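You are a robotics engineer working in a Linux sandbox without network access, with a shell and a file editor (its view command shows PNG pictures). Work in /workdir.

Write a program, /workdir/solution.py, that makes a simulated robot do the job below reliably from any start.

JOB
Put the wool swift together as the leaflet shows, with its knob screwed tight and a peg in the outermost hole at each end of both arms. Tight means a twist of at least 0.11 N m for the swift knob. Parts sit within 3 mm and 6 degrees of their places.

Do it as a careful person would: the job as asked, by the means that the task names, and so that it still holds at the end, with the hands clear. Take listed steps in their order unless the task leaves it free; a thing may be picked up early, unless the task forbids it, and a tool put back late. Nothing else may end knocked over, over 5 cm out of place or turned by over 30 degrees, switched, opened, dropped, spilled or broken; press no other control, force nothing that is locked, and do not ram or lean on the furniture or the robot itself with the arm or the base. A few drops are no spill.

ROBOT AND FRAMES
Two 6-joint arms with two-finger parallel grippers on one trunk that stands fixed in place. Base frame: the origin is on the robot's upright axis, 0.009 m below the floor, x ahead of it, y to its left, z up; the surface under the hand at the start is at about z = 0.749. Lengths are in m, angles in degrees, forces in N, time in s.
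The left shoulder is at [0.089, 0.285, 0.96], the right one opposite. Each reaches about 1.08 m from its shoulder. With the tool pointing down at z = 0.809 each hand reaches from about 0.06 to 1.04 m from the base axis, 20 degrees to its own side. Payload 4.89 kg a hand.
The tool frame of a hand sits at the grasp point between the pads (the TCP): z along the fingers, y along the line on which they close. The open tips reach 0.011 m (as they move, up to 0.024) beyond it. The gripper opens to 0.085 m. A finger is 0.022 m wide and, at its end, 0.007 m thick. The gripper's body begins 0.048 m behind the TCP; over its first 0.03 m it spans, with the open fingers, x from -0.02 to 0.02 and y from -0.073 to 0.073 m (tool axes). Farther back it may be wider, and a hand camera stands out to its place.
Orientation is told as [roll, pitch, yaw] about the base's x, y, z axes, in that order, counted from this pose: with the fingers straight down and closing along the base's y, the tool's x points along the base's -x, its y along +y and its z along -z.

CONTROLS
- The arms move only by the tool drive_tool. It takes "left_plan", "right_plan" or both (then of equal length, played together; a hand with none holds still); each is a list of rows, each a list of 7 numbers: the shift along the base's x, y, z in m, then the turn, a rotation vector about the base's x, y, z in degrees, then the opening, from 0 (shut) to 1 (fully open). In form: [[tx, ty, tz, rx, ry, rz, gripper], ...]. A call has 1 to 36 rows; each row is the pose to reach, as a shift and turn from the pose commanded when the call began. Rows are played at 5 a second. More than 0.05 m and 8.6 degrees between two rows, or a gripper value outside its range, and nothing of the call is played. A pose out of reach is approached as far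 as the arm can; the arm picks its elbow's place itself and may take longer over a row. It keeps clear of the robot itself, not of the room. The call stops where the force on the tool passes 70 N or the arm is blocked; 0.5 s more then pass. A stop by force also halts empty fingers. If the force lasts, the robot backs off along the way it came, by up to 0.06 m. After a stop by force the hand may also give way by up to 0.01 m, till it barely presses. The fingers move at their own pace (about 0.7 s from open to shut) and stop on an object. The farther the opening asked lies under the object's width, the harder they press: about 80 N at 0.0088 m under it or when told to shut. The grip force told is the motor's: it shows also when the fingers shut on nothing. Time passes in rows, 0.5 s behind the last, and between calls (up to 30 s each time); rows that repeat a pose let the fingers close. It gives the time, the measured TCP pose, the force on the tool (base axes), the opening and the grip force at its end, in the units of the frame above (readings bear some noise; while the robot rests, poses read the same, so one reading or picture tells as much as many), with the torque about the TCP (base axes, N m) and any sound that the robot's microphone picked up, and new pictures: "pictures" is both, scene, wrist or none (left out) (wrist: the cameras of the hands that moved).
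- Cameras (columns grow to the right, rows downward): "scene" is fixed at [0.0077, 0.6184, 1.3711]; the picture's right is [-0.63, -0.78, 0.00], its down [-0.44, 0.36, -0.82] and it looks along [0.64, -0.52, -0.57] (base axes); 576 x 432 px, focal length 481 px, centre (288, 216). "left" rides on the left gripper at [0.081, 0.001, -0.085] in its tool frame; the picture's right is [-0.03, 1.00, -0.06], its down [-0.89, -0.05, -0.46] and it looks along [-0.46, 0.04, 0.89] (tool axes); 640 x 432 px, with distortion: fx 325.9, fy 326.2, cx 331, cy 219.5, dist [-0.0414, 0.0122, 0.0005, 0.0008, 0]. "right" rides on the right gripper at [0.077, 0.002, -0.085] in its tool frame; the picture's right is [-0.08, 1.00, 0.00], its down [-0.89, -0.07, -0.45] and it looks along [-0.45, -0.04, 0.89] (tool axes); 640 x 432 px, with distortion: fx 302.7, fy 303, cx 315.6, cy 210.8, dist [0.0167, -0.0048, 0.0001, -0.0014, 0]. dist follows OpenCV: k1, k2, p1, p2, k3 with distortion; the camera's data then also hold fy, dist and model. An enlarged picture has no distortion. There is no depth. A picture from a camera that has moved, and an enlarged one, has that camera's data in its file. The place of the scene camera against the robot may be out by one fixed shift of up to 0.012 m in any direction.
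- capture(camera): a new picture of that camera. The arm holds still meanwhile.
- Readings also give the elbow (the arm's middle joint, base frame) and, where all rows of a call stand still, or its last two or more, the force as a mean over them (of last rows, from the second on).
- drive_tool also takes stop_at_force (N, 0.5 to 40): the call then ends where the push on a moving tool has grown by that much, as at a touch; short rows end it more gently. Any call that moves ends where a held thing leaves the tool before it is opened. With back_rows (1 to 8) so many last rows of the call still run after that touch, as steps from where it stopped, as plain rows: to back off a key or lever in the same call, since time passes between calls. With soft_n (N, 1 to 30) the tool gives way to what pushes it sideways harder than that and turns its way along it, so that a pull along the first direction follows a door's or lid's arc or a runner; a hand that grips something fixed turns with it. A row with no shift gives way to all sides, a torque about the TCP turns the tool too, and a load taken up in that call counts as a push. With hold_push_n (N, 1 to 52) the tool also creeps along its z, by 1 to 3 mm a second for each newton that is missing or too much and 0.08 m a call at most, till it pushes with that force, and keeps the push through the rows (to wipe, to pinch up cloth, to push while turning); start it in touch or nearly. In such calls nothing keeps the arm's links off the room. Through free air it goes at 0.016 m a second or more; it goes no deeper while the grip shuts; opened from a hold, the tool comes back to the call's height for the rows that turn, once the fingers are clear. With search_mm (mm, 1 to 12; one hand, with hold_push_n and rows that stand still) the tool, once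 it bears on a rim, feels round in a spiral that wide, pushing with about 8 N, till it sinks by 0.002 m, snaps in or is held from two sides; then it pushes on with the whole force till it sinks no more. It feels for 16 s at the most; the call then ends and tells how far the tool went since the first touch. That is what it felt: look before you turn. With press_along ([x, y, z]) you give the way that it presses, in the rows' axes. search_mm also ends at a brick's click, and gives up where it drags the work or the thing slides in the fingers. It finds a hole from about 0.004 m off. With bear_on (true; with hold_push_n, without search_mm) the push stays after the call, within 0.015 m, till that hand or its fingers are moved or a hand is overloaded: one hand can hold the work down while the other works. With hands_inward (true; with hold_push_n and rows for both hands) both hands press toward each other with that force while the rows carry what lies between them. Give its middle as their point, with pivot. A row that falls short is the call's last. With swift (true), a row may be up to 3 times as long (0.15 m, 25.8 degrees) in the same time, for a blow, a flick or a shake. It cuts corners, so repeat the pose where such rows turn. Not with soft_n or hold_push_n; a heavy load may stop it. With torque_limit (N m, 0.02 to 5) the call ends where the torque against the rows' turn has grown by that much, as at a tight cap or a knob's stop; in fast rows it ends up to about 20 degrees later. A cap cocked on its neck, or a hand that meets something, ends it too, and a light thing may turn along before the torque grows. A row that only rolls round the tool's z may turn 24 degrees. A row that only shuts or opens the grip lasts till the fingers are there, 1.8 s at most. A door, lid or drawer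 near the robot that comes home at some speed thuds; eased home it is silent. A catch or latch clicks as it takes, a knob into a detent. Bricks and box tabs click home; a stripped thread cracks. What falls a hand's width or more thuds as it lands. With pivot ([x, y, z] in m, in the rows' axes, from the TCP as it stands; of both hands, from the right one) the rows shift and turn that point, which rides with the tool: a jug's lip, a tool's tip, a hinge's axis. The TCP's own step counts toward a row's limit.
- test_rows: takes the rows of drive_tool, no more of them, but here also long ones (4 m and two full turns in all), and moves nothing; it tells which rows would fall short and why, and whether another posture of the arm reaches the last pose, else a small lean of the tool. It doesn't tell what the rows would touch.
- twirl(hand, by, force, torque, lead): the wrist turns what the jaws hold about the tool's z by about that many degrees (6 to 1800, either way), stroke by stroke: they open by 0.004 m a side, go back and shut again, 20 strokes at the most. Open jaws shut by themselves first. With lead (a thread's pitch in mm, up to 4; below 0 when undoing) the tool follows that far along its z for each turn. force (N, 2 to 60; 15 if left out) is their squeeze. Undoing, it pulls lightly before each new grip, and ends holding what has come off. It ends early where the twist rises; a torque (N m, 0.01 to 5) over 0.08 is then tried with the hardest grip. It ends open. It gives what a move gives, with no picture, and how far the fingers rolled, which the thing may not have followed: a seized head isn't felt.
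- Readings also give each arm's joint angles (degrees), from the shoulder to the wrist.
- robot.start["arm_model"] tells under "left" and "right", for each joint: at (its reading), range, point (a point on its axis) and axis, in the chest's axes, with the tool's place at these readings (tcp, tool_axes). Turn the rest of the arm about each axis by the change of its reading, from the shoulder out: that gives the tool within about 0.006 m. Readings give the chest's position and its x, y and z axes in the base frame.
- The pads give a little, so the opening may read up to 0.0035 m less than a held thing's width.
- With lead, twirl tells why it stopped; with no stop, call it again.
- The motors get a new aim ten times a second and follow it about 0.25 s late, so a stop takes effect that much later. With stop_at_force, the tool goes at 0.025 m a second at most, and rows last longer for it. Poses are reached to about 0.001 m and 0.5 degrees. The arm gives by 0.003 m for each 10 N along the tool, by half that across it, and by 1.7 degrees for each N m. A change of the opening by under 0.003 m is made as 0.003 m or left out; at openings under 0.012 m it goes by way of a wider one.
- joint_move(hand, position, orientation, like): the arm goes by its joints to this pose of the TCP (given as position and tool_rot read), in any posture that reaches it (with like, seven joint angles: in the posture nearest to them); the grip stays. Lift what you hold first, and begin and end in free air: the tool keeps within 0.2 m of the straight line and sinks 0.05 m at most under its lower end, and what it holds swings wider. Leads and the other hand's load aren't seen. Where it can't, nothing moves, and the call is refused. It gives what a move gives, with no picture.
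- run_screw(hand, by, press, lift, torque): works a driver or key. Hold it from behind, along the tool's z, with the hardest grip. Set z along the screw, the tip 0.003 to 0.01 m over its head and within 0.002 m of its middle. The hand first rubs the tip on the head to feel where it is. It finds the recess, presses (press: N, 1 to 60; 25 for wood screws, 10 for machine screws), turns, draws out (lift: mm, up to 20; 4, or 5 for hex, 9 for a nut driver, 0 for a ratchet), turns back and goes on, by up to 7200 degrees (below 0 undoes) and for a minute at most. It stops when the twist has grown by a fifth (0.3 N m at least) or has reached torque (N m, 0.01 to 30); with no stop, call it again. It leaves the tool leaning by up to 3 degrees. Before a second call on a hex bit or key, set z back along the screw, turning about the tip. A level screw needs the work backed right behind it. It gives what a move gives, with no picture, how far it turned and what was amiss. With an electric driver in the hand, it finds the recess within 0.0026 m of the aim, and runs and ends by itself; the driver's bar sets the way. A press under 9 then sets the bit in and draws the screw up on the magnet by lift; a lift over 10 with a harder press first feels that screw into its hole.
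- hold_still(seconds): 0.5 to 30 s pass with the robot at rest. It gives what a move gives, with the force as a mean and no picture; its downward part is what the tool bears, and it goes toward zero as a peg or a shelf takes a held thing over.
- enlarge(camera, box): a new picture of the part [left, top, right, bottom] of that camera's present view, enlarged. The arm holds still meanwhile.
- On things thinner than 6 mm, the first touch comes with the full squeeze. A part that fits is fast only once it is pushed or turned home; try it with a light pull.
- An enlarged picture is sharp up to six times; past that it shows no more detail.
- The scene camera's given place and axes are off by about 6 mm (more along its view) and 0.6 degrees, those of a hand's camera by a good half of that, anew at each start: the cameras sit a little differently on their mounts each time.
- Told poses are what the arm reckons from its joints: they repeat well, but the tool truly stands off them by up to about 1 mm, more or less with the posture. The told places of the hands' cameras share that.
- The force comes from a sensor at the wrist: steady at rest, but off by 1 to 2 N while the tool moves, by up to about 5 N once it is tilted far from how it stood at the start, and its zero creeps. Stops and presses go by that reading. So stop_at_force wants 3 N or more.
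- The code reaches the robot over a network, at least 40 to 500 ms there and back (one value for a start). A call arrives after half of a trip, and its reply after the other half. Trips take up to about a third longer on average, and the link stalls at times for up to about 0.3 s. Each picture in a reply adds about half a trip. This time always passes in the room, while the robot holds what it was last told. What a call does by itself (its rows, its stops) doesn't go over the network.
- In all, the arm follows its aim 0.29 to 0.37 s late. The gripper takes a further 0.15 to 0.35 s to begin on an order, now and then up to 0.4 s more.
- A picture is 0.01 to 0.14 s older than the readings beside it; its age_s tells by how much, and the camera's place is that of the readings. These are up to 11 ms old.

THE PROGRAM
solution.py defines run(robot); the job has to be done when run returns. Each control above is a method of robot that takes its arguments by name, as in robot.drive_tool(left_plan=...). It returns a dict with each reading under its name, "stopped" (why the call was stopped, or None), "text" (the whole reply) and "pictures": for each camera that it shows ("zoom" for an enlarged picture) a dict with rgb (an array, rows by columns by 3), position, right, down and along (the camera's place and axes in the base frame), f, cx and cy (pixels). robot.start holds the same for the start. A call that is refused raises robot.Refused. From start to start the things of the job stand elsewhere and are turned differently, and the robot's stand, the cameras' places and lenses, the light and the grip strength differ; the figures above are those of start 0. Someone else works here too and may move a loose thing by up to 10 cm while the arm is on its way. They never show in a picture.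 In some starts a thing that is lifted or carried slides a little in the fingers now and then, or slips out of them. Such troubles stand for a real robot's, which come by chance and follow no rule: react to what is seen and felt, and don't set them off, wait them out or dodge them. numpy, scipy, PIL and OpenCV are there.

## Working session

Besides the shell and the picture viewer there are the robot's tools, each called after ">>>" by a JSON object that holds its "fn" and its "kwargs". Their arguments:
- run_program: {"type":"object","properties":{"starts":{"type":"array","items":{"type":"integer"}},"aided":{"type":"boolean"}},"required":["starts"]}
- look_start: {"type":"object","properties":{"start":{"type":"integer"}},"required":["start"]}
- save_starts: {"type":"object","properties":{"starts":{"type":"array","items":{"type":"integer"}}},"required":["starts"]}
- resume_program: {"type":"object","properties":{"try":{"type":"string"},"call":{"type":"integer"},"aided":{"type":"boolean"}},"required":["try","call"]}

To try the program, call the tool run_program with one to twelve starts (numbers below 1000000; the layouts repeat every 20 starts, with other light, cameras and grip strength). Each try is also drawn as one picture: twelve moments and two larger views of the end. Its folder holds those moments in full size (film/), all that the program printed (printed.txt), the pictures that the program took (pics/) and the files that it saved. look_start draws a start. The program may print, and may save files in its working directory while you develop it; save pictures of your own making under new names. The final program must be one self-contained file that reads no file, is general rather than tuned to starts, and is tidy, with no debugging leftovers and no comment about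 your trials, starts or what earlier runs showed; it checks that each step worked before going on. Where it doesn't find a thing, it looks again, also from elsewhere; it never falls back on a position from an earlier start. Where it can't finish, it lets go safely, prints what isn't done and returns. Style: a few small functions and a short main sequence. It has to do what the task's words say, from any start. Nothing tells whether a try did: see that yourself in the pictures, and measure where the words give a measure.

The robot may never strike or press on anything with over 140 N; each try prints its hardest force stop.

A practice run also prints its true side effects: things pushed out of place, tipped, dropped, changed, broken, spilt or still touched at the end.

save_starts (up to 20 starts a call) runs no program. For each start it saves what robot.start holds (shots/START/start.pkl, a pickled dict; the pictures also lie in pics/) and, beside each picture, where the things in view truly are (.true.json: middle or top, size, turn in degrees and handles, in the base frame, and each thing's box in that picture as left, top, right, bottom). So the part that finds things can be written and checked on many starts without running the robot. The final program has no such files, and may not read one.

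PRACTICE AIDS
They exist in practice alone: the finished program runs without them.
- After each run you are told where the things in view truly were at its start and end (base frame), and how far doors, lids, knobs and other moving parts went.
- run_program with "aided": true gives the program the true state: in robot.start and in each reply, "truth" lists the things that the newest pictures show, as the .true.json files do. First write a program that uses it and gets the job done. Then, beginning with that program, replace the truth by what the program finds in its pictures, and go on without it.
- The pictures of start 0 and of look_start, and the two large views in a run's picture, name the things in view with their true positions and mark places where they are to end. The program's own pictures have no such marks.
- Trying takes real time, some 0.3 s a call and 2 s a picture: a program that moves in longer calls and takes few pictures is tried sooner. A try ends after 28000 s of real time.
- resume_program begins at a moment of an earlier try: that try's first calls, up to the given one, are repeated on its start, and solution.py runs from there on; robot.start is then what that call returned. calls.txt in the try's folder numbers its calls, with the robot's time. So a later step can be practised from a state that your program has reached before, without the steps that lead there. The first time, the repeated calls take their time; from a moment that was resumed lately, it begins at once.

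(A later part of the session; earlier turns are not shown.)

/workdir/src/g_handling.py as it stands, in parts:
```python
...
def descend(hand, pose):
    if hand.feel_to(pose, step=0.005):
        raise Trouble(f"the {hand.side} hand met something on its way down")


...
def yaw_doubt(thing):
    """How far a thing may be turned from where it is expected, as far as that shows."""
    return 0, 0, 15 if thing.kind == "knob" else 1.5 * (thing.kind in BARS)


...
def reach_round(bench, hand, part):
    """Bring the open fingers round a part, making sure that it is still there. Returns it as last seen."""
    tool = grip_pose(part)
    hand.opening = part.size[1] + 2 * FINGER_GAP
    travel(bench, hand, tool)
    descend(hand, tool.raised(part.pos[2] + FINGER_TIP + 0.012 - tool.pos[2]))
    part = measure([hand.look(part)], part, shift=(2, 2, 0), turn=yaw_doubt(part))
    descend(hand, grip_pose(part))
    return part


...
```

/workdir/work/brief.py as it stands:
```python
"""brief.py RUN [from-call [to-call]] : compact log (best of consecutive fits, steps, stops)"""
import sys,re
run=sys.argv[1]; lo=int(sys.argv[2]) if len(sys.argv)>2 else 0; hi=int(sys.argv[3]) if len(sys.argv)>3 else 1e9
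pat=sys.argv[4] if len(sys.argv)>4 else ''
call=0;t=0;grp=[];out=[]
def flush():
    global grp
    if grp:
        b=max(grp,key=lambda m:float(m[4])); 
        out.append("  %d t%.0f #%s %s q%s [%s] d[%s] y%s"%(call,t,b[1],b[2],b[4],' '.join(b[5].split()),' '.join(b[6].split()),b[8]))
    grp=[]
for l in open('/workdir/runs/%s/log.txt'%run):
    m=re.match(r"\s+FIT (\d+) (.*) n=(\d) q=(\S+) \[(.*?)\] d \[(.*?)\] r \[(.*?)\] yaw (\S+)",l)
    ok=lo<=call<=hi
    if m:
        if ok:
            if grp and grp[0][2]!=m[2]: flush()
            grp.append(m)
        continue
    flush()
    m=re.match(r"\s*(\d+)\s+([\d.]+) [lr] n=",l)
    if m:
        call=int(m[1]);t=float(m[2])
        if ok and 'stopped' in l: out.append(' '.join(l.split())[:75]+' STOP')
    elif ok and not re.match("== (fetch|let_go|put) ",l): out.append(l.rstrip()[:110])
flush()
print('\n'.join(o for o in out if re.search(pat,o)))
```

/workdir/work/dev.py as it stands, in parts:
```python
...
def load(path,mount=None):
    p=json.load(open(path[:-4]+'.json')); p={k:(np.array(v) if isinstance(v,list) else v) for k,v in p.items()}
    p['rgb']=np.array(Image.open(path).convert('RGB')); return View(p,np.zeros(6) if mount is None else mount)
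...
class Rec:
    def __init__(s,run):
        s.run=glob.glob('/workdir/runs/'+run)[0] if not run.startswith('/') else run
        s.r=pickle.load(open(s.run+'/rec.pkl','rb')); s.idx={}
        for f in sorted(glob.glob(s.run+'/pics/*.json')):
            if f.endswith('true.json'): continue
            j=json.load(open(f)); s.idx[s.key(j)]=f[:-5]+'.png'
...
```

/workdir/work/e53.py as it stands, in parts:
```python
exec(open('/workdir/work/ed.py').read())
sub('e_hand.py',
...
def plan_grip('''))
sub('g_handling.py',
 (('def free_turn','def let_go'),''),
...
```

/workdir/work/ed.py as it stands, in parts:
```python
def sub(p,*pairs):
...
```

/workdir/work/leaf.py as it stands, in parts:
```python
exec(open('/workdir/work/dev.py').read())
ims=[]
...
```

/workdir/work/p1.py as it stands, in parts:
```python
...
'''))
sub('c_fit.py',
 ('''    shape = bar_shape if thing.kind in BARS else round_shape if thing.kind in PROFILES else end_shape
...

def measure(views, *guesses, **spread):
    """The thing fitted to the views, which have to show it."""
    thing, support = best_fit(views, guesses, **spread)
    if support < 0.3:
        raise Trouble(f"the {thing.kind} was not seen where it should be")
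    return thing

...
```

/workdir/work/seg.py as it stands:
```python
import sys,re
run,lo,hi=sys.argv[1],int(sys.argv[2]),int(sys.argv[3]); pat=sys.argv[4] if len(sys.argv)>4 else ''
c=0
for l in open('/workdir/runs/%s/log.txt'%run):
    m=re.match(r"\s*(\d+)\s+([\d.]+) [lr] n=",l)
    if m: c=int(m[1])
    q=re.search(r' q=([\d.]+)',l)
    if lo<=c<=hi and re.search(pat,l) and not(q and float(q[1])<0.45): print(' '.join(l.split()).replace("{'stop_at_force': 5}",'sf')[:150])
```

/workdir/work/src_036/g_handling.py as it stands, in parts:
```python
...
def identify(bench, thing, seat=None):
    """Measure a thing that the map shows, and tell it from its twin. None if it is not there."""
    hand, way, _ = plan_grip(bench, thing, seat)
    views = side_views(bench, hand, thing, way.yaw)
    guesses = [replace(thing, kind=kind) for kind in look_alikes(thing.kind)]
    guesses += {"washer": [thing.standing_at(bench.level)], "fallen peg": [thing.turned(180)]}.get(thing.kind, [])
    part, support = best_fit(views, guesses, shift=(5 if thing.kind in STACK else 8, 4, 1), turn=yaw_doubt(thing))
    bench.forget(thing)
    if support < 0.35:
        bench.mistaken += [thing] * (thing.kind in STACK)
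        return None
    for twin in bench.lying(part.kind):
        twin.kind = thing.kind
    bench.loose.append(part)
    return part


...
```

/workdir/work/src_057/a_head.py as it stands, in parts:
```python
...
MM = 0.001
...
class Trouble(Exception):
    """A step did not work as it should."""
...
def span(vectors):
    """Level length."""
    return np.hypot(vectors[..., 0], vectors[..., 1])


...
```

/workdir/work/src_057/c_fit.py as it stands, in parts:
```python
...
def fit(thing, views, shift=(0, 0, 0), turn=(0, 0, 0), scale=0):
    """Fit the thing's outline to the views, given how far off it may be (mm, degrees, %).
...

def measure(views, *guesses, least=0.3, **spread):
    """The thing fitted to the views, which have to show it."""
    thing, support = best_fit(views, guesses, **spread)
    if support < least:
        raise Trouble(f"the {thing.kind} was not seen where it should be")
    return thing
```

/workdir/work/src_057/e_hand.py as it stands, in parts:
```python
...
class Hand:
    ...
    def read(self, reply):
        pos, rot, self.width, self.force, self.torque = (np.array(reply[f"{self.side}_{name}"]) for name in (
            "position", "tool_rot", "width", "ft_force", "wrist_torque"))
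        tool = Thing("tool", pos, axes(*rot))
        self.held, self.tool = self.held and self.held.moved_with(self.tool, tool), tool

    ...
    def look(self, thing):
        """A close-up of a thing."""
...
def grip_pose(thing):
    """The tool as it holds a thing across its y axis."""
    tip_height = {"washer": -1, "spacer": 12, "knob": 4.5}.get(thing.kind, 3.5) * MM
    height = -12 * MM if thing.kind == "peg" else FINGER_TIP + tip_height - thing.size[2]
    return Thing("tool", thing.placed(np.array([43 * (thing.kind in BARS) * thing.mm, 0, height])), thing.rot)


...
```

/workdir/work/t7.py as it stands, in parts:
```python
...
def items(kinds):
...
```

>>> {"fn": "run_program", "kwargs": {"starts": [133,134,135,136,137,138,141,162], "aided": true}}

```text
start 133: the program ran to its end; ended at 1092 s after 554 calls; force stops 0; side effects: none; picture: runs/059_start133/film.png
truly, at the start (base frame, m): 
truly, at the end (base frame, m): swift spindle foot middle [0.608, 0.065, 0.777], turned -134.0 degrees; swift cross foot middle [0.608, 0.065, 0.742], turned -44.0 degrees; swift spacer middle [0.609, 0.065, 0.768], turned 60.0 degrees; swift arm middle [0.608, 0.065, 0.797], turned 91.0 degrees; swift arm middle [0.608, 0.066, 0.797], turned -179.0 degrees; swift washer middle [0.797, 0.558, 0.75], turned 11.0 degrees; swift washer middle [0.608, 0.066, 0.787], turned 68.0 degrees; swift peg middle [0.806, -0.048, 0.793], turned -46.0 degrees; swift peg middle [0.805, -0.097, 0.793], turned 95.0 degrees; swift peg middle [0.805, -0.146, 0.793], turned -44.0 degrees; swift peg middle [0.804, -0.195, 0.793], turned 146.0 degrees; swift knob middle [0.774, 0.222, 0.743], turned 42.0 degrees; washer rest middle [0.8, 0.529, 0.742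], turned -85.0 degrees; swift peg block middle [0.805, -0.121, 0.743], turned -91.0 degrees
flipping the cross foot
Trouble: flipped for practice.
Trouble: the cross foot had to be turned over.
Trouble: the cross foot did not go down to its place.
calls 554 real 968 s cpu 72

start 134: the program ran to its end; ended at 784 s after 394 calls; force stops 0; side effects: none; picture: runs/059_start134/film.png
truly, at the start (base frame, m): 
truly, at the end (base frame, m): swift spindle foot middle [0.569, 0.031, 0.775], turned -46.0 degrees; swift cross foot middle [0.569, 0.031, 0.741], turned 44.0 degrees; swift spacer middle [0.569, 0.031, 0.766], turned -38.0 degrees; swift arm middle [0.569, 0.031, 0.794], turned -91.0 degrees; swift arm middle [0.569, 0.031, 0.795], turned -1.0 degrees; swift washer middle [0.678, 0.415, 0.749], turned 42.0 degrees; swift washer middle [0.569, 0.031, 0.785], turned -136.0 degrees; swift peg middle [0.741, -0.169, 0.791], turned 109.0 degrees; swift peg middle [0.749, -0.216, 0.791], turned 171.0 degrees; swift peg middle [0.757, -0.263, 0.791], turned -171.0 degrees; swift peg middle [0.765, -0.309, 0.791], turned -95.0 degrees; swift knob middle [0.608, 0.312, 0.742], turned -24.0 degrees; washer rest middle [0.696, 0.393, 0.741], turned -51.0 degrees; swift peg block middle [0.753, -0.239, 0.742], turned -80.0 degrees; wool swift leaflet middle [0.937, 0.09, 0.874], turned -82.0 degrees
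flipping the lower arm
Trouble: flipped for practice.
Trouble: the lower arm had to be turned over.
calls 394 real 694 s cpu 62

start 135: the program ran to its end; ended at 836 s after 406 calls; force stops 0; side effects: none; picture: runs/059_start135/film.png
truly, at the start (base frame, m): 
truly, at the end (base frame, m): swift spindle foot middle [0.649, -0.047, 0.795], turned 36.0 degrees; swift cross foot middle [0.65, -0.047, 0.757], turned -54.0 degrees; swift spacer middle [0.65, -0.047, 0.785], turned 54.0 degrees; swift arm middle [0.649, -0.047, 0.816], turned -98.0 degrees; swift arm middle [0.649, -0.046, 0.816], turned 172.0 degrees; swift washer middle [0.82, 0.101, 0.766], turned -10.0 degrees; swift peg middle [0.571, -0.485, 0.812], turned -123.0 degrees; swift peg middle [0.54, -0.527, 0.812], turned 129.0 degrees; swift peg middle [0.509, -0.569, 0.812], turned -172.0 degrees; swift peg middle [0.479, -0.61, 0.812], turned -58.0 degrees; swift knob middle [0.686, -0.337, 0.758], turned -68.0 degrees; wool swift leaflet middle [0.905, -0.369, 0.875], turned -104.0 degrees; swift peg block middle [0.525, -0.548, 0.759], turned -126.0 degrees; washer rest middle [0.82, 0.07, 0.758], turned -91.0 degrees
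flipping the upper arm
Trouble: flipped for practice.
Trouble: the upper arm had to be turned over.
calls 406 real 753 s cpu 60

start 136: the program ran to its end; ended at 913 s after 502 calls; force stops 0; side effects: none; picture: runs/059_start136/film.png
truly, at the start (base frame, m): 
truly, at the end (base frame, m): swift spindle foot middle [0.569, -0.247, 0.794], turned -57.0 degrees; swift cross foot middle [0.569, -0.247, 0.758], turned 33.0 degrees; swift spacer middle [0.57, -0.247, 0.785], turned 115.0 degrees; swift arm middle [0.569, -0.247, 0.815], turned -12.0 degrees; swift arm middle [0.57, -0.247, 0.815], turned -103.0 degrees; swift washer middle [0.777, 0.175, 0.767], turned 162.0 degrees; swift peg middle [0.736, -0.392, 0.811], turned 24.0 degrees; swift peg middle [0.73, -0.442, 0.811], turned 165.0 degrees; swift peg middle [0.724, -0.492, 0.811], turned 148.0 degrees; swift peg middle [0.718, -0.542, 0.811], turned 51.0 degrees; swift knob middle [0.416, -0.384, 0.759], turned 45.0 degrees; swift peg block middle [0.727, -0.467, 0.76], turned -97.0 degrees; washer rest middle [0.76, 0.15, 0.759], turned -123.0 degrees
flipping the upper arm
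Trouble: flipped for practice.
Trouble: the lower arm slipped out of the fingers.
Trouble: the lower arm slipped out of the fingers.
Trouble: the upper arm had to be laid flat.
calls 502 real 816 s cpu 73

start 137: the program ran to its end; ended at 822 s after 340 calls; force stops 0; side effects: none; picture: runs/059_start137/film.png
truly, at the start (base frame, m): 
truly, at the end (base frame, m): swift spindle foot middle [0.657, -0.184, 0.788], turned 131.0 degrees; swift cross foot middle [0.657, -0.184, 0.75], turned -139.0 degrees; swift spacer middle [0.658, -0.185, 0.779], turned -51.0 degrees; swift arm middle [0.658, -0.184, 0.81], turned 176.0 degrees; swift arm middle [0.658, -0.184, 0.81], turned 86.0 degrees; swift washer middle [0.696, 0.62, 0.759], turned -179.0 degrees; swift washer middle [0.658, -0.184, 0.799], turned -136.0 degrees; swift peg middle [0.781, 0.004, 0.806], turned 168.0 degrees; swift peg middle [0.8, -0.045, 0.806], turned -37.0 degrees; swift peg middle [0.818, -0.095, 0.806], turned -118.0 degrees; swift peg middle [0.837, -0.144, 0.806], turned 69.0 degrees; swift knob middle [0.56, 0.0, 0.751], turned -162.0 degrees; washer rest middle [0.701, 0.589, 0.751], turned -81.0 degrees; swift peg block middle [0.809, -0.07, 0.752], turned -69.0 degrees
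flipping the cross foot
Trouble: the cross foot was not seen where it should be.
calls 340 real 677 s cpu 49

start 138: the program ran to its end; ended at 943 s after 451 calls; force stops 0; side effects: none; picture: runs/059_start138/film.png
truly, at the start (base frame, m): 
truly, at the end (base frame, m): swift spindle foot middle [0.61, -0.064, 0.796], turned -33.0 degrees; swift cross foot middle [0.61, -0.064, 0.758], turned -123.0 degrees; swift spacer middle [0.61, -0.065, 0.787], turned -48.0 degrees; swift arm middle [0.61, -0.064, 0.819], turned -168.0 degrees; swift arm middle [0.61, -0.064, 0.818], turned 102.0 degrees; swift washer middle [0.843, 0.432, 0.767], turned -19.0 degrees; swift washer middle [0.611, -0.065, 0.807], turned -138.0 degrees; swift peg middle [0.784, -0.211, 0.814], turned -31.0 degrees; swift peg middle [0.79, -0.264, 0.814], turned 133.0 degrees; swift peg middle [0.796, -0.317, 0.814], turned 115.0 degrees; swift peg middle [0.802, -0.371, 0.814], turned -63.0 degrees; swift knob middle [0.528, -0.265, 0.759], turned -93.0 degrees; washer rest middle [0.831, 0.402, 0.758], turned -111.0 degrees; swift peg block middle [0.793, -0.291, 0.759], turned -83.0 degrees
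flipping the upper arm
Trouble: flipped for practice.
Trouble: the upper arm had to be turned over.
calls 451 real 845 s cpu 60

start 141: the program ran to its end; ended at 1045 s after 474 calls; force stops 0; side effects: none; picture: runs/059_start141/film.png
truly, at the start (base frame, m): 
truly, at the end (base frame, m): swift spindle foot middle [0.602, -0.232, 0.795], turned 136.0 degrees; swift cross foot middle [0.602, -0.232, 0.756], turned -134.0 degrees; swift spacer middle [0.602, -0.232, 0.785], turned -13.0 degrees; swift arm middle [0.601, -0.232, 0.817], turned -89.0 degrees; swift arm middle [0.602, -0.232, 0.817], turned 1.0 degrees; swift washer middle [0.723, 0.498, 0.766], turned 164.0 degrees; swift peg middle [0.781, -0.007, 0.813], turned 116.0 degrees; swift peg middle [0.792, -0.059, 0.813], turned -74.0 degrees; swift peg middle [0.804, -0.111, 0.813], turned -162.0 degrees; swift peg middle [0.815, -0.164, 0.813], turned -124.0 degrees; swift knob middle [0.679, 0.587, 0.757], turned 106.0 degrees; washer rest middle [0.713, 0.467, 0.757], turned -109.0 degrees; swift peg block middle [0.798, -0.085, 0.758], turned -78.0 degrees
flipping the upper arm
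Trouble: flipped for practice.
Trouble: the cross foot slipped out of the fingers.
Trouble: the upper arm had to be turned over.
calls 474 real 888 s cpu 70

start 162: the program ran to its end; ended at 1025 s after 458 calls; force stops 0; side effects: none; picture: runs/059_start162/film.png
truly, at the start (base frame, m): 
truly, at the end (base frame, m): swift spindle foot middle [0.689, -0.145, 0.797], turned 119.0 degrees; swift cross foot middle [0.689, -0.145, 0.758], turned 29.0 degrees; swift spacer middle [0.69, -0.144, 0.787], turned 39.0 degrees; swift arm middle [0.689, -0.145, 0.819], turned -16.0 degrees; swift arm middle [0.69, -0.145, 0.819], turned 74.0 degrees; swift washer middle [0.885, 0.352, 0.767], turned 143.0 degrees; swift washer middle [0.69, -0.144, 0.808], turned 69.0 degrees; swift peg middle [0.864, -0.289, 0.815], turned -136.0 degrees; swift peg middle [0.837, -0.335, 0.815], turned -59.0 degrees; swift peg middle [0.809, -0.381, 0.815], turned -147.0 degrees; swift peg middle [0.781, -0.428, 0.815], turned -26.0 degrees; swift knob middle [0.929, 0.162, 0.759], turned -5.0 degrees; swift peg block middle [0.823, -0.358, 0.76], turned -121.0 degrees; washer rest middle [0.874, 0.321, 0.759], turned -109.0 degrees
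flipping the lower arm
Trouble: flipped for practice.
Trouble: the lower arm had to be turned over.
332 sound thud
Trouble: the washer slipped out of the fingers.
calls 458 real 863 s cpu 63
```

```bash
cd /workdir && python work/brief.py 059_start137 60 125 | grep -v TRUTH | cut -c1-120 | grep -B7 -A4 "set_down" | head -30; echo; python work/brief.py 059_start133 150 420 | grep -v "TRUTH\|MAP" | cut -c1-120 | grep -B42 -m1 "TROUBLE in put"
```

```text
  216 t464 #48 lower arm q0.82 [0.5333 0.4285 0.7472] d[1.3 -1.4 -0.3] y101.4
  216 t464 #49 upper arm q0.55 [0.5338 0.4264 0.7472] d[-1. -1.4 -0.4] y101.4
== locate spindle foot call 217
  222 t478 #50 spindle foot q0.54 [0.6318 -0.1059 0.7516] d[1.1 -0.3 0.2] y76.8
  222 t478 #51 cross foot q0.87 [0.6318 -0.106 0.7516] d[0.9 -0.3 0.2] y76.8
  226 t483 #52 spindle foot q0.85 [0.6076 0.0652 0.7516] d[-0.5 -0.7 0.2] y45.6
  226 t483 #53 cross foot q0.52 [0.6081 0.0658 0.7516] d[0.3 -0.8 0.2] y45.6
  228 t485 #54 spindle q0.97 [0.6083 0.0655 0.8215] d[0.7 -0.3 0.] y45.6
== add_part call 229
== locate cross foot cross foot call 229
  234 t502 #55 spindle foot q0.54 [0.6318 -0.1062 0.7519] d[-0.2 -0. 0.3] y76.7
  234 t502 #56 cross foot q0.97 [0.6319 -0.1059 0.752] d[0.1 -0. 0.4] y76.7
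  237 t510 #57 cross foot q0.57 [0.6399 -0.1072 0.752] d[-0.6 8.1 0.] y-103.0
  242 t520 #58 spindle q0.97 [0.6087 0.0653 0.8215] d[0.9 -0.8 0.] y45.6
  244 t523 #59 spindle q0.97 [0.6082 0.0651 0.8215] d[0.4 -0.5 0.] y45.6
  247 t528 #62 cross foot q0.55 [0.6069 0.0664 0.8728] d[-1.9 -0. 0.5] y-44.5
259 547.5 l n=36 [0.6387 0.0354 0.8501] [0.2, -0.3, -44.4] w42.8 F [ 0.2 -0 STOP
260 548.8 l n=33 [0.6388 0.0353 0.8497] [0.2, -0.3, -44.4] w42.8 F [ 0. -0. STOP
  262 t552 #65 cross foot q0.57 [0.6071 0.0661 0.8725] d[-1.8 -0. 1.1] y-43.5
268 561.0 l n=36 [0.6406 0.0349 0.8498] [0.0, -2.2, -43.4] w42.8 F [-0.3 -0 STOP
269 562.4 l n=33 [0.6408 0.035 0.8492] [0.0, -2.1, -43.4] w42.8 F [-0.1 -0. STOP
  271 t565 #68 cross foot q0.56 [0.6081 0.0649 0.8726] d[1.3 -0.2 1.4] y-45.2
276 572.8 l n=36 [0.6393 0.0348 0.8488] [-0.2, -2.8, -45.0] w42.8 F [ 0.2 0 STOP
277 574.2 l n=33 [0.6395 0.0347 0.8477] [-0.2, -2.7, -45.0] w42.8 F [ 0.4 - STOP
  279 t577 #71 cross foot q0.56 [0.6108 0.0639 0.873] d[2.4 -0.1 1.9] y-42.6
285 586.2 l n=36 [0.6389 0.0381 0.8502] [0.1, -6.0, -43.0] w42.8 F [-0.2 -0 STOP
286 587.6 l n=33 [0.6389 0.0384 0.8493] [0.1, -5.9, -43.0] w42.8 F [-0.2 0. STOP
  288 t590 #74 cross foot q0.57 [0.6074 0.0655 0.8727] d[-0.5 -0.2 0.8] y-45.5
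293 598.0 l n=36 [0.6373 0.0358 0.8489] [0.1, -5.7, -45.4] w42.8 F [ 0.2 -0 STOP
294 599.4 l n=33 [0.6371 0.0361 0.8479] [0.1, -5.8, -45.4] w42.8 F [-0.3 0. STOP
  296 t602 #78 cross foot q0.59 [0.6093 0.0656 0.8734] d[-0.3 -0.1 11.9] y-44.6
301 609.7 l n=36 [0.6395 0.0361 0.8498] [0.3, -9.0, -44.2] w42.8 F [-0.6 -0 STOP
302 611.0 l n=33 [0.6394 0.0362 0.8496] [0.2, -8.8, -44.1] w42.8 F [-0.7 -0 STOP
  304 t614 #79 cross foot q0.59 [0.6075 0.0657 0.8721] d[-0.1 0.1 0.2] y-44.2
313 628.1 l n=36 [0.6376 0.0375 0.85 ] [-0.1, -9.2, -44.1] w42.8 F [-0.6 0. STOP
314 629.5 l n=33 [0.6376 0.0378 0.8491] [-0.1, -9.1, -44.1] w42.8 F [-0.2 0 STOP
  316 t632 #83 cross foot q0.59 [0.6086 0.067 0.8724] d[-1.1 0.2 0.8] y-44.7
320 638.1 l n=36 [0.6392 0.0375 0.8493] [-0.1, -9.1, -44.1] w42.8 F [-0.8 0 STOP
321 639.4 l n=33 [0.6395 0.0374 0.8485] [-0.1, -9.1, -44.1] w42.8 F [-0.3 0 STOP
  323 t642 #87 cross foot q0.61 [0.6078 0.0649 0.873] d[-0.5 0. 11.5] y-44.6
328 649.8 l n=36 [0.6381 0.0359 0.849 ] [0.1, -11.0, -44.1] w42.8 F [-0.9 - STOP
329 651.2 l n=33 [0.6382 0.0358 0.848 ] [0.1, -11.1, -44.1] w42.8 F [-0.7 - STOP
!! TROUBLE in put the cross foot did not go down to its place
```

```bash
cd /workdir && python - <<'EOF'
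exec(open('/workdir/work/dev.py').read())
from collections import defaultdict
D=defaultdict(list)
for run in sorted(glob.glob('runs/04[18]_*')+glob.glob('runs/05[014679]_*')):
    try: r=pickle.load(open(run+'/rec.pkl','rb'))
    except Exception: continue
    for i,(g,vs,kw,t,q,who) in enumerate(r['fits']):
        if tuple(kw.get('shift',()))==(2,2,0): D[g[0]].append((round(q,2),round(1000*span(t[1]-g[1]),1),run[5:8]+'_'+run[-3:]))
for k,v in D.items():
    print(k,len(v),'lowest q',[(float(a),float(b)) for a,b,c in sorted(v)[:9]],'\n     largest shift',[(float(a),float(b)) for a,b,c in sorted(v,key=lambda x:-x[1])[:9]])
EOF
python work/brief.py 059_start137 60 125 | grep -v "TRUTH\|MAP" | cut -c1-120 | head -14
```

```text
spindle foot 103 lowest q [(0.47, 0.4), (0.5, 1.4), (0.66, 0.3), (0.68, 1.1), (0.7, 0.4), (0.71, 0.1), (0.71, 0.3), (0.75, 0.1), (0.75, 0.3)] 
     largest shift [(0.81, 1.6), (0.5, 1.4), (0.81, 1.4), (0.81, 1.3), (0.81, 1.3), (0.81, 1.3), (0.83, 1.1), (0.82, 1.1), (0.82, 1.1)]
cross foot 152 lowest q [(0.08, 3.7), (0.09, 2.3), (0.09, 3.3), (0.12, 2.7), (0.26, 2.6), (0.28, 8.6), (0.29, 2.5), (0.29, 5.7), (0.53, 4.5)] 
     largest shift [(0.28, 8.6), (0.57, 8.1), (0.29, 5.7), (0.53, 4.5), (0.08, 3.7), (0.09, 3.3), (0.12, 2.7), (0.26, 2.6), (0.29, 2.5)]
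spacer 109 lowest q [(0.0, 0.5), (0.01, 0.8), (0.01, 1.4), (0.04, 2.6), (0.04, 3.2), (0.78, 0.3), (0.83, 0.0), (0.83, 0.2), (0.83, 0.3)] 
     largest shift [(0.04, 3.2), (0.04, 2.6), (0.01, 1.4), (0.01, 0.8), (0.87, 0.5), (0.0, 0.5), (0.89, 0.5), (0.87, 0.5), (0.94, 0.5)]
washer 209 lowest q [(0.14, 2.0), (0.72, 0.4), (0.8, 0.7), (0.84, 0.4), (0.85, 0.4), (0.85, 0.7), (0.85, 1.4), (0.86, 0.1), (0.86, 0.1)] 
     largest shift [(0.14, 2.0), (0.85, 1.4), (0.89, 1.3), (0.96, 1.1), (0.96, 0.9), (0.88, 0.9), (0.91, 0.9), (0.91, 0.8), (0.94, 0.8)]
lower arm 116 lowest q [(0.7, 0.1), (0.72, 0.4), (0.73, 0.2), (0.73, 0.3), (0.73, 0.4), (0.74, 0.1), (0.74, 0.1), (0.74, 0.2), (0.74, 0.2)] 
     largest shift [(0.83, 0.9), (0.87, 0.8), (0.75, 0.7), (0.75, 0.7), (0.86, 0.6), (0.83, 0.6), (0.81, 0.6), (0.77, 0.6), (0.75, 0.5)]
upper arm 168 lowest q [(0.0, 0.6), (0.02, 0.7), (0.03, 1.0), (0.04, 2.0), (0.08, 1.3), (0.11, 1.8), (0.24, 1.9), (0.24, 2.0), (0.24, 2.0)] 
     largest shift [(0.81, 5.5), (0.72, 5.5), (0.55, 5.4), (0.76, 5.3), (0.92, 5.3), (0.78, 5.2), (0.79, 5.0), (0.81, 5.0), (0.91, 4.9)]
knob 168 lowest q [(0.02, 1.3), (0.64, 0.5), (0.65, 0.6), (0.66, 0.1), (0.67, 0.3), (0.67, 0.8), (0.68, 0.1), (0.68, 0.2), (0.69, 0.3)] 
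     largest shift [(0.02, 1.3), (0.76, 1.3), (0.75, 1.1), (0.8, 1.0), (0.72, 1.0), (0.79, 0.9), (0.76, 0.9), (0.84, 0.9), (0.73, 0.8)]
peg 352 lowest q [(0.05, 2.8), (0.15, 3.1), (0.26, 5.4), (0.56, 0.2), (0.76, 0.1), (0.77, 0.2), (0.78, 0.3), (0.79, 0.1), (0.79, 0.1)] 
     largest shift [(0.26, 5.4), (0.15, 3.1), (0.05, 2.8), (0.85, 1.1), (0.81, 0.9), (0.89, 0.7), (0.93, 0.7), (0.84, 0.6), (0.88, 0.6)]
  61 t132 #16 arm end q1.00 [0.5285 0.209 0.7568] d[-0.1 0. 0.] y-74.4
CAL right [ 0.0978  3.1885  0.1694 -0.0463  0.1685 -0.0071] [0.5285 0.2089 0.7568] 1.0442134803023766
== locate cross foot call 64
  67 t158 #18 spindle foot q0.51 [0.5828 -0.0392 0.76] d[-1.5 -0.9 -0.6] y114.1
  67 t158 #19 cross foot q0.93 [0.5827 -0.0391 0.7601] d[-1.4 -0.9 -0.5] y114.1
  70 t167 #20 cross foot q0.08 [0.5795 -0.0409 0.7601] d[0.3 -3.7 0.] y-65.9
!! TROUBLE in fetch the cross foot was not seen where it should be
== survey 0.04 call 73
== set_up_foot call 101
== locate lower arm call 101
  104 t240 #21 lower arm q0.77 [0.5611 0.4317 0.7559] d[0.5 -1. -0.5] y101.5
  104 t240 #22 upper arm q0.56 [0.5615 0.4295 0.756] d[-1.7 -1. -0.5] y101.5
== locate spindle foot call 105
  110 t256 #23 spindle foot q0.36 [0.5969 -0.0115 0.7599] d[-0.9 -1.1 -0.8] y115.0
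```

```bash
cd /workdir && python - <<'EOF'
exec(open('work/ed.py').read())
sub('g_handling.py',('''    part = measure([hand.look(part)], part, shift=(2, 2, 0), turn=yaw_doubt(part))
    descend(hand, grip_pose(part))
    return part
''','''    seen, support = fit(part, [hand.look(part)], shift=(2, 2, 0), turn=yaw_doubt(part))
    if support < 0.36 or span(seen.pos - part.pos) > 4 * MM:
        raise Trouble(f"the {part.kind} is no longer where it was")
    descend(hand, grip_pose(seen))
    return seen
'''))
sub('c_fit.py',('def measure(views, *guesses, least=0.3, **spread):','def measure(views, *guesses, **spread):'),('support < least','support < 0.3'))
exec(open('/workdir/work/dev.py').read())
for run in sorted(glob.glob('runs/05[4679]_*')):
    r=pickle.load(open(run+'/rec.pkl','rb'))
    for g,vs,kw,t,q,who in r['fits']:
        if tuple(kw.get('shift',()))==(2,2,0) and q>0.3 and span(t[1]-g[1])>0.002: print(run,g[0],round(q,2),span(t[1]-g[1]))
EOF
grep -n "least=" src/*.py; sh build.sh; python work/names.py
```

```text
runs/059_start133 cross foot 0.57 0.008098428905462998
1642 solution.py
undefined set()
unused set() {'_', '_eye'}
long [1586, 1587, 1595, 1630, 1634, 1640, 1642]
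```

>>> {"fn": "run_program", "kwargs": {"starts": [163,164,165,166,167,168,169,170,171,172,173,174]}}

```text
start 163: the program ran to its end; ended at 1164 s after 632 calls; force stops 0; side effects: none; picture: runs/060_start163/film.png
truly, at the start (base frame, m): 
truly, at the end (base frame, m): swift spindle foot middle [0.611, -0.199, 0.79], turned 81.0 degrees; swift cross foot middle [0.61, -0.2, 0.754], turned 171.0 degrees; swift spacer middle [0.611, -0.2, 0.781], turned 149.0 degrees; swift arm middle [0.611, -0.2, 0.811], turned 125.0 degrees; swift arm middle [0.611, -0.2, 0.811], turned -145.0 degrees; swift washer middle [0.611, -0.2, 0.821], turned 71.0 degrees; swift washer middle [0.611, -0.2, 0.8], turned -156.0 degrees; swift peg middle [0.766, -0.089, 0.858], turned -42.0 degrees; swift peg middle [0.457, -0.31, 0.858], turned -9.0 degrees; swift peg middle [0.501, -0.045, 0.858], turned 140.0 degrees; swift peg middle [0.721, -0.354, 0.858], turned -39.0 degrees; swift knob middle [0.611, -0.199, 0.836], turned 61.0 degrees; washer rest middle [0.716, 0.362, 0.754], turned -101.0 degrees
calls 632 real 1450 s cpu 70

start 164: the program ran to its end; ended at 4607 s after 2080 calls; force stops 0; side effects: sw peg0 on the floor; picture: runs/060_start164/film.png
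truly, at the start (base frame, m): 
truly, at the end (base frame, m): swift spindle foot middle [0.55, -0.003, 0.782], turned -40.0 degrees; swift cross foot middle [0.55, -0.003, 0.745], turned 50.0 degrees; swift spacer middle [0.55, -0.003, 0.772], turned -60.0 degrees; swift arm middle [0.549, -0.004, 0.803], turned -173.0 degrees; swift arm middle [0.549, -0.004, 0.803], turned 98.0 degrees; swift washer middle [0.55, -0.003, 0.813], turned -123.0 degrees; swift peg middle [0.524, 0.189, 0.851], turned -156.0 degrees; swift peg middle [0.576, -0.196, 0.851], turned 53.0 degrees; swift knob middle [0.55, -0.003, 0.829], turned -30.0 degrees; swift peg block middle [0.67, -0.214, 0.746], turned -127.0 degrees; washer rest middle [0.797, 0.354, 0.745], turned -77.0 degrees
692 sound thud, thud
Trouble: the arm end was not seen where it should be.
Trouble: the peg is no longer where it was.
Trouble: the arm end was not seen where it should be.
Trouble: the arm end was not seen where it should be.
Trouble: the peg is no longer where it was.
Trouble: the inner hole was not seen where it should be.
Trouble: no peg was seen.
Trouble: no peg was seen.
Trouble: no peg was seen.
Trouble: no peg was seen.
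Trouble: no peg was seen.
Trouble: no peg was seen.
Not done:
- set all four pegs
calls 2080 real 4625 s cpu 429

start 165: the program ran to its end; ended at 1209 s after 639 calls; force stops 0; side effects: none; picture: runs/060_start165/film.png
truly, at the start (base frame, m): 
truly, at the end (base frame, m): swift spindle foot middle [0.603, -0.119, 0.777], turned -176.0 degrees; swift cross foot middle [0.603, -0.12, 0.744], turned 94.0 degrees; swift spacer middle [0.603, -0.12, 0.769], turned 137.0 degrees; swift arm middle [0.602, -0.12, 0.797], turned -131.0 degrees; swift arm middle [0.603, -0.119, 0.796], turned -41.0 degrees; swift washer middle [0.603, -0.12, 0.806], turned -89.0 degrees; swift washer middle [0.603, -0.12, 0.787], turned 26.0 degrees; swift peg middle [0.718, 0.015, 0.841], turned -115.0 degrees; swift peg middle [0.736, -0.236, 0.841], turned 17.0 degrees; swift peg middle [0.469, -0.003, 0.841], turned -132.0 degrees; swift peg middle [0.487, -0.254, 0.841], turned 143.0 degrees; swift knob middle [0.603, -0.119, 0.82], turned -104.0 degrees; washer rest middle [0.853, 0.154, 0.744], turned -97.0 degrees; swift peg block middle [0.817, -0.374, 0.745], turned -97.0 degrees
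calls 639 real 1259 s cpu 69

start 166: the program ran to its end; ended at 1409 s after 672 calls; force stops 0; side effects: none; picture: runs/060_start166/film.png
truly, at the start (base frame, m): 
truly, at the end (base frame, m): swift spindle foot middle [0.635, -0.027, 0.79], turned -131.0 degrees; swift cross foot middle [0.635, -0.027, 0.753], turned 140.0 degrees; swift spacer middle [0.636, -0.027, 0.781], turned 69.0 degrees; swift arm middle [0.636, -0.027, 0.811], turned 95.0 degrees; swift arm middle [0.636, -0.027, 0.811], turned -176.0 degrees; swift washer middle [0.635, -0.027, 0.821], turned 58.0 degrees; swift washer middle [0.636, -0.027, 0.8], turned 58.0 degrees; swift peg middle [0.652, -0.22, 0.859], turned -167.0 degrees; swift peg middle [0.828, -0.012, 0.859], turned -174.0 degrees; swift peg middle [0.443, -0.042, 0.859], turned -130.0 degrees; swift peg middle [0.62, 0.166, 0.859], turned 59.0 degrees; swift knob middle [0.635, -0.027, 0.837], turned 50.0 degrees; washer rest middle [0.851, 0.446, 0.754], turned -77.0 degrees
calls 672 real 1553 s cpu 70

start 167: the program ran to its end; ended at 3289 s after 1505 calls; force stops 0; side effects: sw peg1 on the floor; picture: runs/060_start167/film.png
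truly, at the start (base frame, m): 
truly, at the end (base frame, m): swift spindle foot middle [0.659, -0.129, 0.789], turned 132.0 degrees; swift cross foot middle [0.659, -0.129, 0.752], turned -138.0 degrees; swift spacer middle [0.66, -0.129, 0.78], turned 9.0 degrees; swift arm middle [0.658, -0.13, 0.81], turned 176.0 degrees; swift arm middle [0.658, -0.13, 0.81], turned -93.0 degrees; swift washer middle [0.659, -0.13, 0.82], turned 35.0 degrees; swift peg middle [0.851, -0.142, 0.857], turned -168.0 degrees; swift peg middle [0.373, -0.508, 0.01], turned -148.0 degrees; swift peg middle [0.649, -0.322, 0.858], turned -177.0 degrees; swift peg middle [0.668, 0.062, 0.858], turned 74.0 degrees; swift knob middle [0.659, -0.129, 0.836], turned -176.0 degrees; washer rest middle [0.78, 0.394, 0.753], turned -58.0 degrees
451 sound thud
Trouble: the peg slipped out of the fingers.
452 sound thud
Trouble: no peg was seen.
Trouble: no peg was seen.
Trouble: no peg was seen.
Trouble: no peg was seen.
Trouble: no peg was seen.
Trouble: no peg was seen.
Trouble: no peg was seen.
Trouble: no peg was seen.
Trouble: no peg was seen.
Trouble: no peg was seen.
Trouble: no peg was seen.
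Not done:
- set all four pegs
calls 1505 real 3372 s cpu 480

start 168: the program ran to its end; ended at 1329 s after 650 calls; force stops 0; side effects: none; picture: runs/060_start168/film.png
truly, at the start (base frame, m): 
truly, at the end (base frame, m): swift spindle foot middle [0.621, -0.096, 0.783], turned -41.0 degrees; swift cross foot middle [0.621, -0.096, 0.749], turned -131.0 degrees; swift spacer middle [0.622, -0.096, 0.775], turned 108.0 degrees; swift arm middle [0.621, -0.097, 0.803], turned 5.0 degrees; swift arm middle [0.621, -0.097, 0.803], turned 95.0 degrees; swift washer middle [0.621, -0.097, 0.813], turned -110.0 degrees; swift washer middle [0.621, -0.096, 0.793], turned 31.0 degrees; swift peg middle [0.802, -0.082, 0.849], turned -104.0 degrees; swift peg middle [0.636, -0.278, 0.848], turned 90.0 degrees; swift peg middle [0.606, 0.085, 0.848], turned 68.0 degrees; swift peg middle [0.44, -0.112, 0.849], turned -70.0 degrees; swift knob middle [0.621, -0.096, 0.828], turned -107.0 degrees; washer rest middle [0.699, 0.369, 0.749], turned -140.0 degrees; swift peg block middle [0.8, -0.213, 0.75], turned -84.0 degrees
calls 650 real 1387 s cpu 70

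start 169: the program ran to its end; ended at 1429 s after 784 calls; force stops 0; side effects: none; picture: runs/060_start169/film.png
truly, at the start (base frame, m): 
truly, at the end (base frame, m): swift spindle foot middle [0.667, -0.136, 0.779], turned 162.0 degrees; swift cross foot middle [0.667, -0.136, 0.742], turned 73.0 degrees; swift spacer middle [0.668, -0.136, 0.77], turned -28.0 degrees; swift arm middle [0.667, -0.136, 0.801], turned -151.0 degrees; swift arm middle [0.667, -0.136, 0.801], turned -61.0 degrees; swift washer middle [0.667, -0.136, 0.812], turned 63.0 degrees; swift washer middle [0.668, -0.137, 0.79], turned -102.0 degrees; swift peg middle [0.841, -0.041, 0.85], turned 133.0 degrees; swift peg middle [0.762, -0.31, 0.85], turned 15.0 degrees; swift peg middle [0.572, 0.037, 0.85], turned 14.0 degrees; swift peg middle [0.494, -0.232, 0.85], turned -107.0 degrees; swift knob middle [0.667, -0.136, 0.827], turned -21.0 degrees
Trouble: the lower arm slipped out of the fingers.
calls 784 real 1621 s cpu 93

start 170: the program ran to its end; ended at 1234 s after 653 calls; force stops 0; side effects: none; picture: runs/060_start170/film.png
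truly, at the start (base frame, m): 
truly, at the end (base frame, m): swift spindle foot middle [0.649, -0.135, 0.779], turned 127.0 degrees; swift cross foot middle [0.649, -0.135, 0.742], turned -143.0 degrees; swift spacer middle [0.65, -0.135, 0.77], turned -106.0 degrees; swift arm middle [0.65, -0.135, 0.801], turned 172.0 degrees; swift arm middle [0.65, -0.135, 0.801], turned -97.0 degrees; swift washer middle [0.65, -0.135, 0.812], turned 56.0 degrees; swift washer middle [0.65, -0.136, 0.79], turned 50.0 degrees; swift peg middle [0.845, -0.161, 0.85], turned 7.0 degrees; swift peg middle [0.675, 0.061, 0.85], turned -127.0 degrees; swift peg middle [0.624, -0.331, 0.85], turned -48.0 degrees; swift peg middle [0.454, -0.109, 0.85], turned 28.0 degrees; swift knob middle [0.649, -0.135, 0.827], turned -113.0 degrees; swift peg block middle [0.744, -0.401, 0.743], turned -91.0 degrees
Trouble: the arm end was not seen where it should be.
calls 653 real 1292 s cpu 82

start 171: the program ran to its end; ended at 1399 s after 676 calls; force stops 0; side effects: none; picture: runs/060_start171/film.png
truly, at the start (base frame, m): 
truly, at the end (base frame, m): swift spindle foot middle [0.658, -0.095, 0.796], turned -179.0 degrees; swift cross foot middle [0.658, -0.096, 0.758], turned 92.0 degrees; swift spacer middle [0.658, -0.096, 0.786], turned -136.0 degrees; swift arm middle [0.658, -0.095, 0.817], turned -133.0 degrees; swift arm middle [0.658, -0.095, 0.817], turned 138.0 degrees; swift washer middle [0.658, -0.095, 0.828], turned 177.0 degrees; swift washer middle [0.658, -0.095, 0.806], turned -55.0 degrees; swift peg middle [0.791, 0.05, 0.866], turned -91.0 degrees; swift peg middle [0.803, -0.228, 0.866], turned -37.0 degrees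; swift peg middle [0.512, 0.038, 0.866], turned 35.0 degrees; swift peg middle [0.524, -0.24, 0.866], turned 64.0 degrees; swift knob middle [0.658, -0.095, 0.843], turned -15.0 degrees; swift peg block middle [0.722, -0.367, 0.76], turned -108.0 degrees; washer rest middle [0.761, 0.319, 0.759], turned -103.0 degrees; wool ball middle [0.944, -0.515, 0.776], turned -133.0 degrees
calls 676 real 1417 s cpu 77

start 172: the program ran to its end; ended at 1383 s after 681 calls; force stops 0; side effects: none; picture: runs/060_start172/film.png
truly, at the start (base frame, m): 
truly, at the end (base frame, m): swift spindle foot middle [0.529, -0.231, 0.785], turned 131.0 degrees; swift cross foot middle [0.529, -0.231, 0.752], turned 42.0 degrees; swift spacer middle [0.529, -0.231, 0.777], turned -144.0 degrees; swift arm middle [0.529, -0.23, 0.804], turned 177.0 degrees; swift arm middle [0.529, -0.23, 0.804], turned 87.0 degrees; swift washer middle [0.529, -0.231, 0.814], turned 31.0 degrees; swift washer middle [0.529, -0.231, 0.795], turned 75.0 degrees; swift peg middle [0.538, -0.054, 0.848], turned 142.0 degrees; swift peg middle [0.352, -0.223, 0.849], turned -109.0 degrees; swift peg middle [0.521, -0.407, 0.849], turned 66.0 degrees; swift peg middle [0.706, -0.239, 0.849], turned 73.0 degrees; swift knob middle [0.529, -0.231, 0.828], turned -68.0 degrees; swift peg block middle [0.716, -0.494, 0.753], turned -134.0 degrees; washer rest middle [0.763, 0.164, 0.752], turned -84.0 degrees
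Trouble: the spacer is no longer where it was.
calls 681 real 1504 s cpu 79

start 173: the program ran to its end; ended at 1663 s after 699 calls; force stops 0; side effects: none; picture: runs/060_start173/film.png
truly, at the start (base frame, m): 
truly, at the end (base frame, m): swift spindle foot middle [0.628, -0.009, 0.777], turned 145.0 degrees; swift cross foot middle [0.628, -0.009, 0.742], turned -124.0 degrees; swift spacer middle [0.628, -0.009, 0.768], turned 72.0 degrees; swift arm middle [0.628, -0.009, 0.797], turned -170.0 degrees; swift arm middle [0.628, -0.009, 0.797], turned 100.0 degrees; swift washer middle [0.628, -0.009, 0.807], turned -99.0 degrees; swift washer middle [0.628, -0.009, 0.787], turned 79.0 degrees; swift peg middle [0.81, 0.024, 0.844], turned -65.0 degrees; swift peg middle [0.661, -0.192, 0.843], turned 49.0 degrees; swift peg middle [0.595, 0.174, 0.843], turned -93.0 degrees; swift peg middle [0.445, -0.042, 0.844], turned -114.0 degrees; swift knob middle [0.628, -0.009, 0.822], turned 155.0 degrees; swift peg block middle [0.805, -0.121, 0.743], turned -91.0 degrees; washer rest middle [0.8, 0.529, 0.742], turned -85.0 degrees
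calls 699 real 1781 s cpu 71

start 174: the program ran to its end; ended at 1170 s after 613 calls; force stops 0; side effects: none; picture: runs/060_start174/film.png
truly, at the start (base frame, m): 
truly, at the end (base frame, m): swift spindle foot middle [0.634, 0.001, 0.775], turned 98.0 degrees; swift cross foot middle [0.634, 0.001, 0.741], turned 9.0 degrees; swift spacer middle [0.634, 0.001, 0.766], turned -74.0 degrees; swift arm middle [0.634, 0.001, 0.795], turned -36.0 degrees; swift arm middle [0.634, 0.001, 0.794], turned 54.0 degrees; swift washer middle [0.634, 0.001, 0.804], turned 84.0 degrees; swift washer middle [0.633, 0.001, 0.785], turned -140.0 degrees; swift peg middle [0.78, -0.105, 0.84], turned -142.0 degrees; swift peg middle [0.74, 0.146, 0.839], turned -173.0 degrees; swift peg middle [0.528, -0.145, 0.839], turned -156.0 degrees; swift peg middle [0.488, 0.107, 0.84], turned -51.0 degrees; swift knob middle [0.634, 0.001, 0.819], turned 81.0 degrees; swift peg block middle [0.753, -0.239, 0.742], turned -80.0 degrees; washer rest middle [0.696, 0.393, 0.741], turned -51.0 degrees; wool swift leaflet middle [0.937, 0.09, 0.874], turned -82.0 degrees
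calls 613 real 1305 s cpu 75
```

```bash
cd /workdir && python work/brief.py 060_start164 380 720 "TROUBLE in set_peg|set_peg|SOUND|turn_arms"; echo ---167; python work/seg.py 060_start167 444 453 | cut -c1-130; echo ---170; python work/brief.py 060_start170 300 720 | cut -c1-110 | grep -B12 -m1 TROUBLE
```

```text
== set_peg 0 call 466
== turn_arms call 470
== set_peg 1 call 503
== turn_arms call 508
== set_peg 2 call 543
== turn_arms call 549
== set_peg 3 call 582
== turn_arms call 587
== set_peg 4 call 638
== turn_arms call 644
   SOUND thud, thud
!! TROUBLE in set_peg the arm end was not seen where it should be
---167
444 997.9 r n=13 [ 0.8643 -0.255 0.8971] [0.3, 0.1, -22.0] w31.6 F [-1.4 -0.3 1.3] Tz 0.03 sf
FIT 152 peg n=1 q=0.92 [ 0.8639 -0.2555 0.8607] d [-0.3 -0.2 0. ] r [0. 0. 0.] yaw -22.3 s 1.004
446 1001.7 r n=11 [ 0.864 -0.2555 0.8484] [-0.2, 0.1, -22.0] w31.6 F [-1.6 -1. 1.6] Tz 0.03 sf
447 1003.8 r n=4 [ 0.864 -0.2555 0.8484] [-0.2, 0.1, -22.5] w16.4 F [-1.3 -0.8 1.9] Tz 0.03
448 1006.5 r n=9 [ 0.8639 -0.2555 1.0408] [-0.2, 0.1, -22.5] w16.4 F [-1.4 -0.5 0.8] Tz 0.0
449 1009.3 r n=9 [ 0.6295 -0.4285 1.0407] [0.0, 0.0, -2.8] w16.4 F [-1.3 -0.9 1.2] Tz 0.01
FIT 153 arm end n=1 q=0.95 [ 0.6495 -0.3207 0.8172] d [ 2.4 2.3 -0.1] r [ 0. 0. -0.] yaw -92.9 s 1.004
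FIT 154 arm end n=1 q=0.79 [ 0.6476 -0.3225 0.8224] d [ 4.3 0.5 -0.4] r [ 0. 0. -0.1] yaw -93.0 s 1.004
FIT 155 arm end n=1 q=0.61 [ 0.6456 -0.3243 0.828 ] d [ 6.4 -1.4 -0.3] r [ 0. 0. -0.] yaw -92.9 s 1.004
SOUND thud
451 1011.6 r n=7 [ 0.6357 -0.2976 1.0408] [-0.4, 0.1, -2.9] w0.0 F [-1.5 -0.2 1.2] Tz 0.0 stopped in row 4 (right hand): the held 
!! TROUBLE in set_peg the peg slipped out of the fingers
== let_go call 451
SOUND thud
452 1013.4 l n=4 [0.4199 0.5997 1.08 ] [0.2, 0.0, -0.3] w47.2 F [ 0. -0.4 -0.1] Tz -0.01
453 1016.0 r n=4 [ 0.6357 -0.2977 1.0408] [-0.3, 0.1, -2.9] w32.0 F [-1.2 -0.8 1. ] Tz 0.01
== survey 0.04 call 453
---170
```

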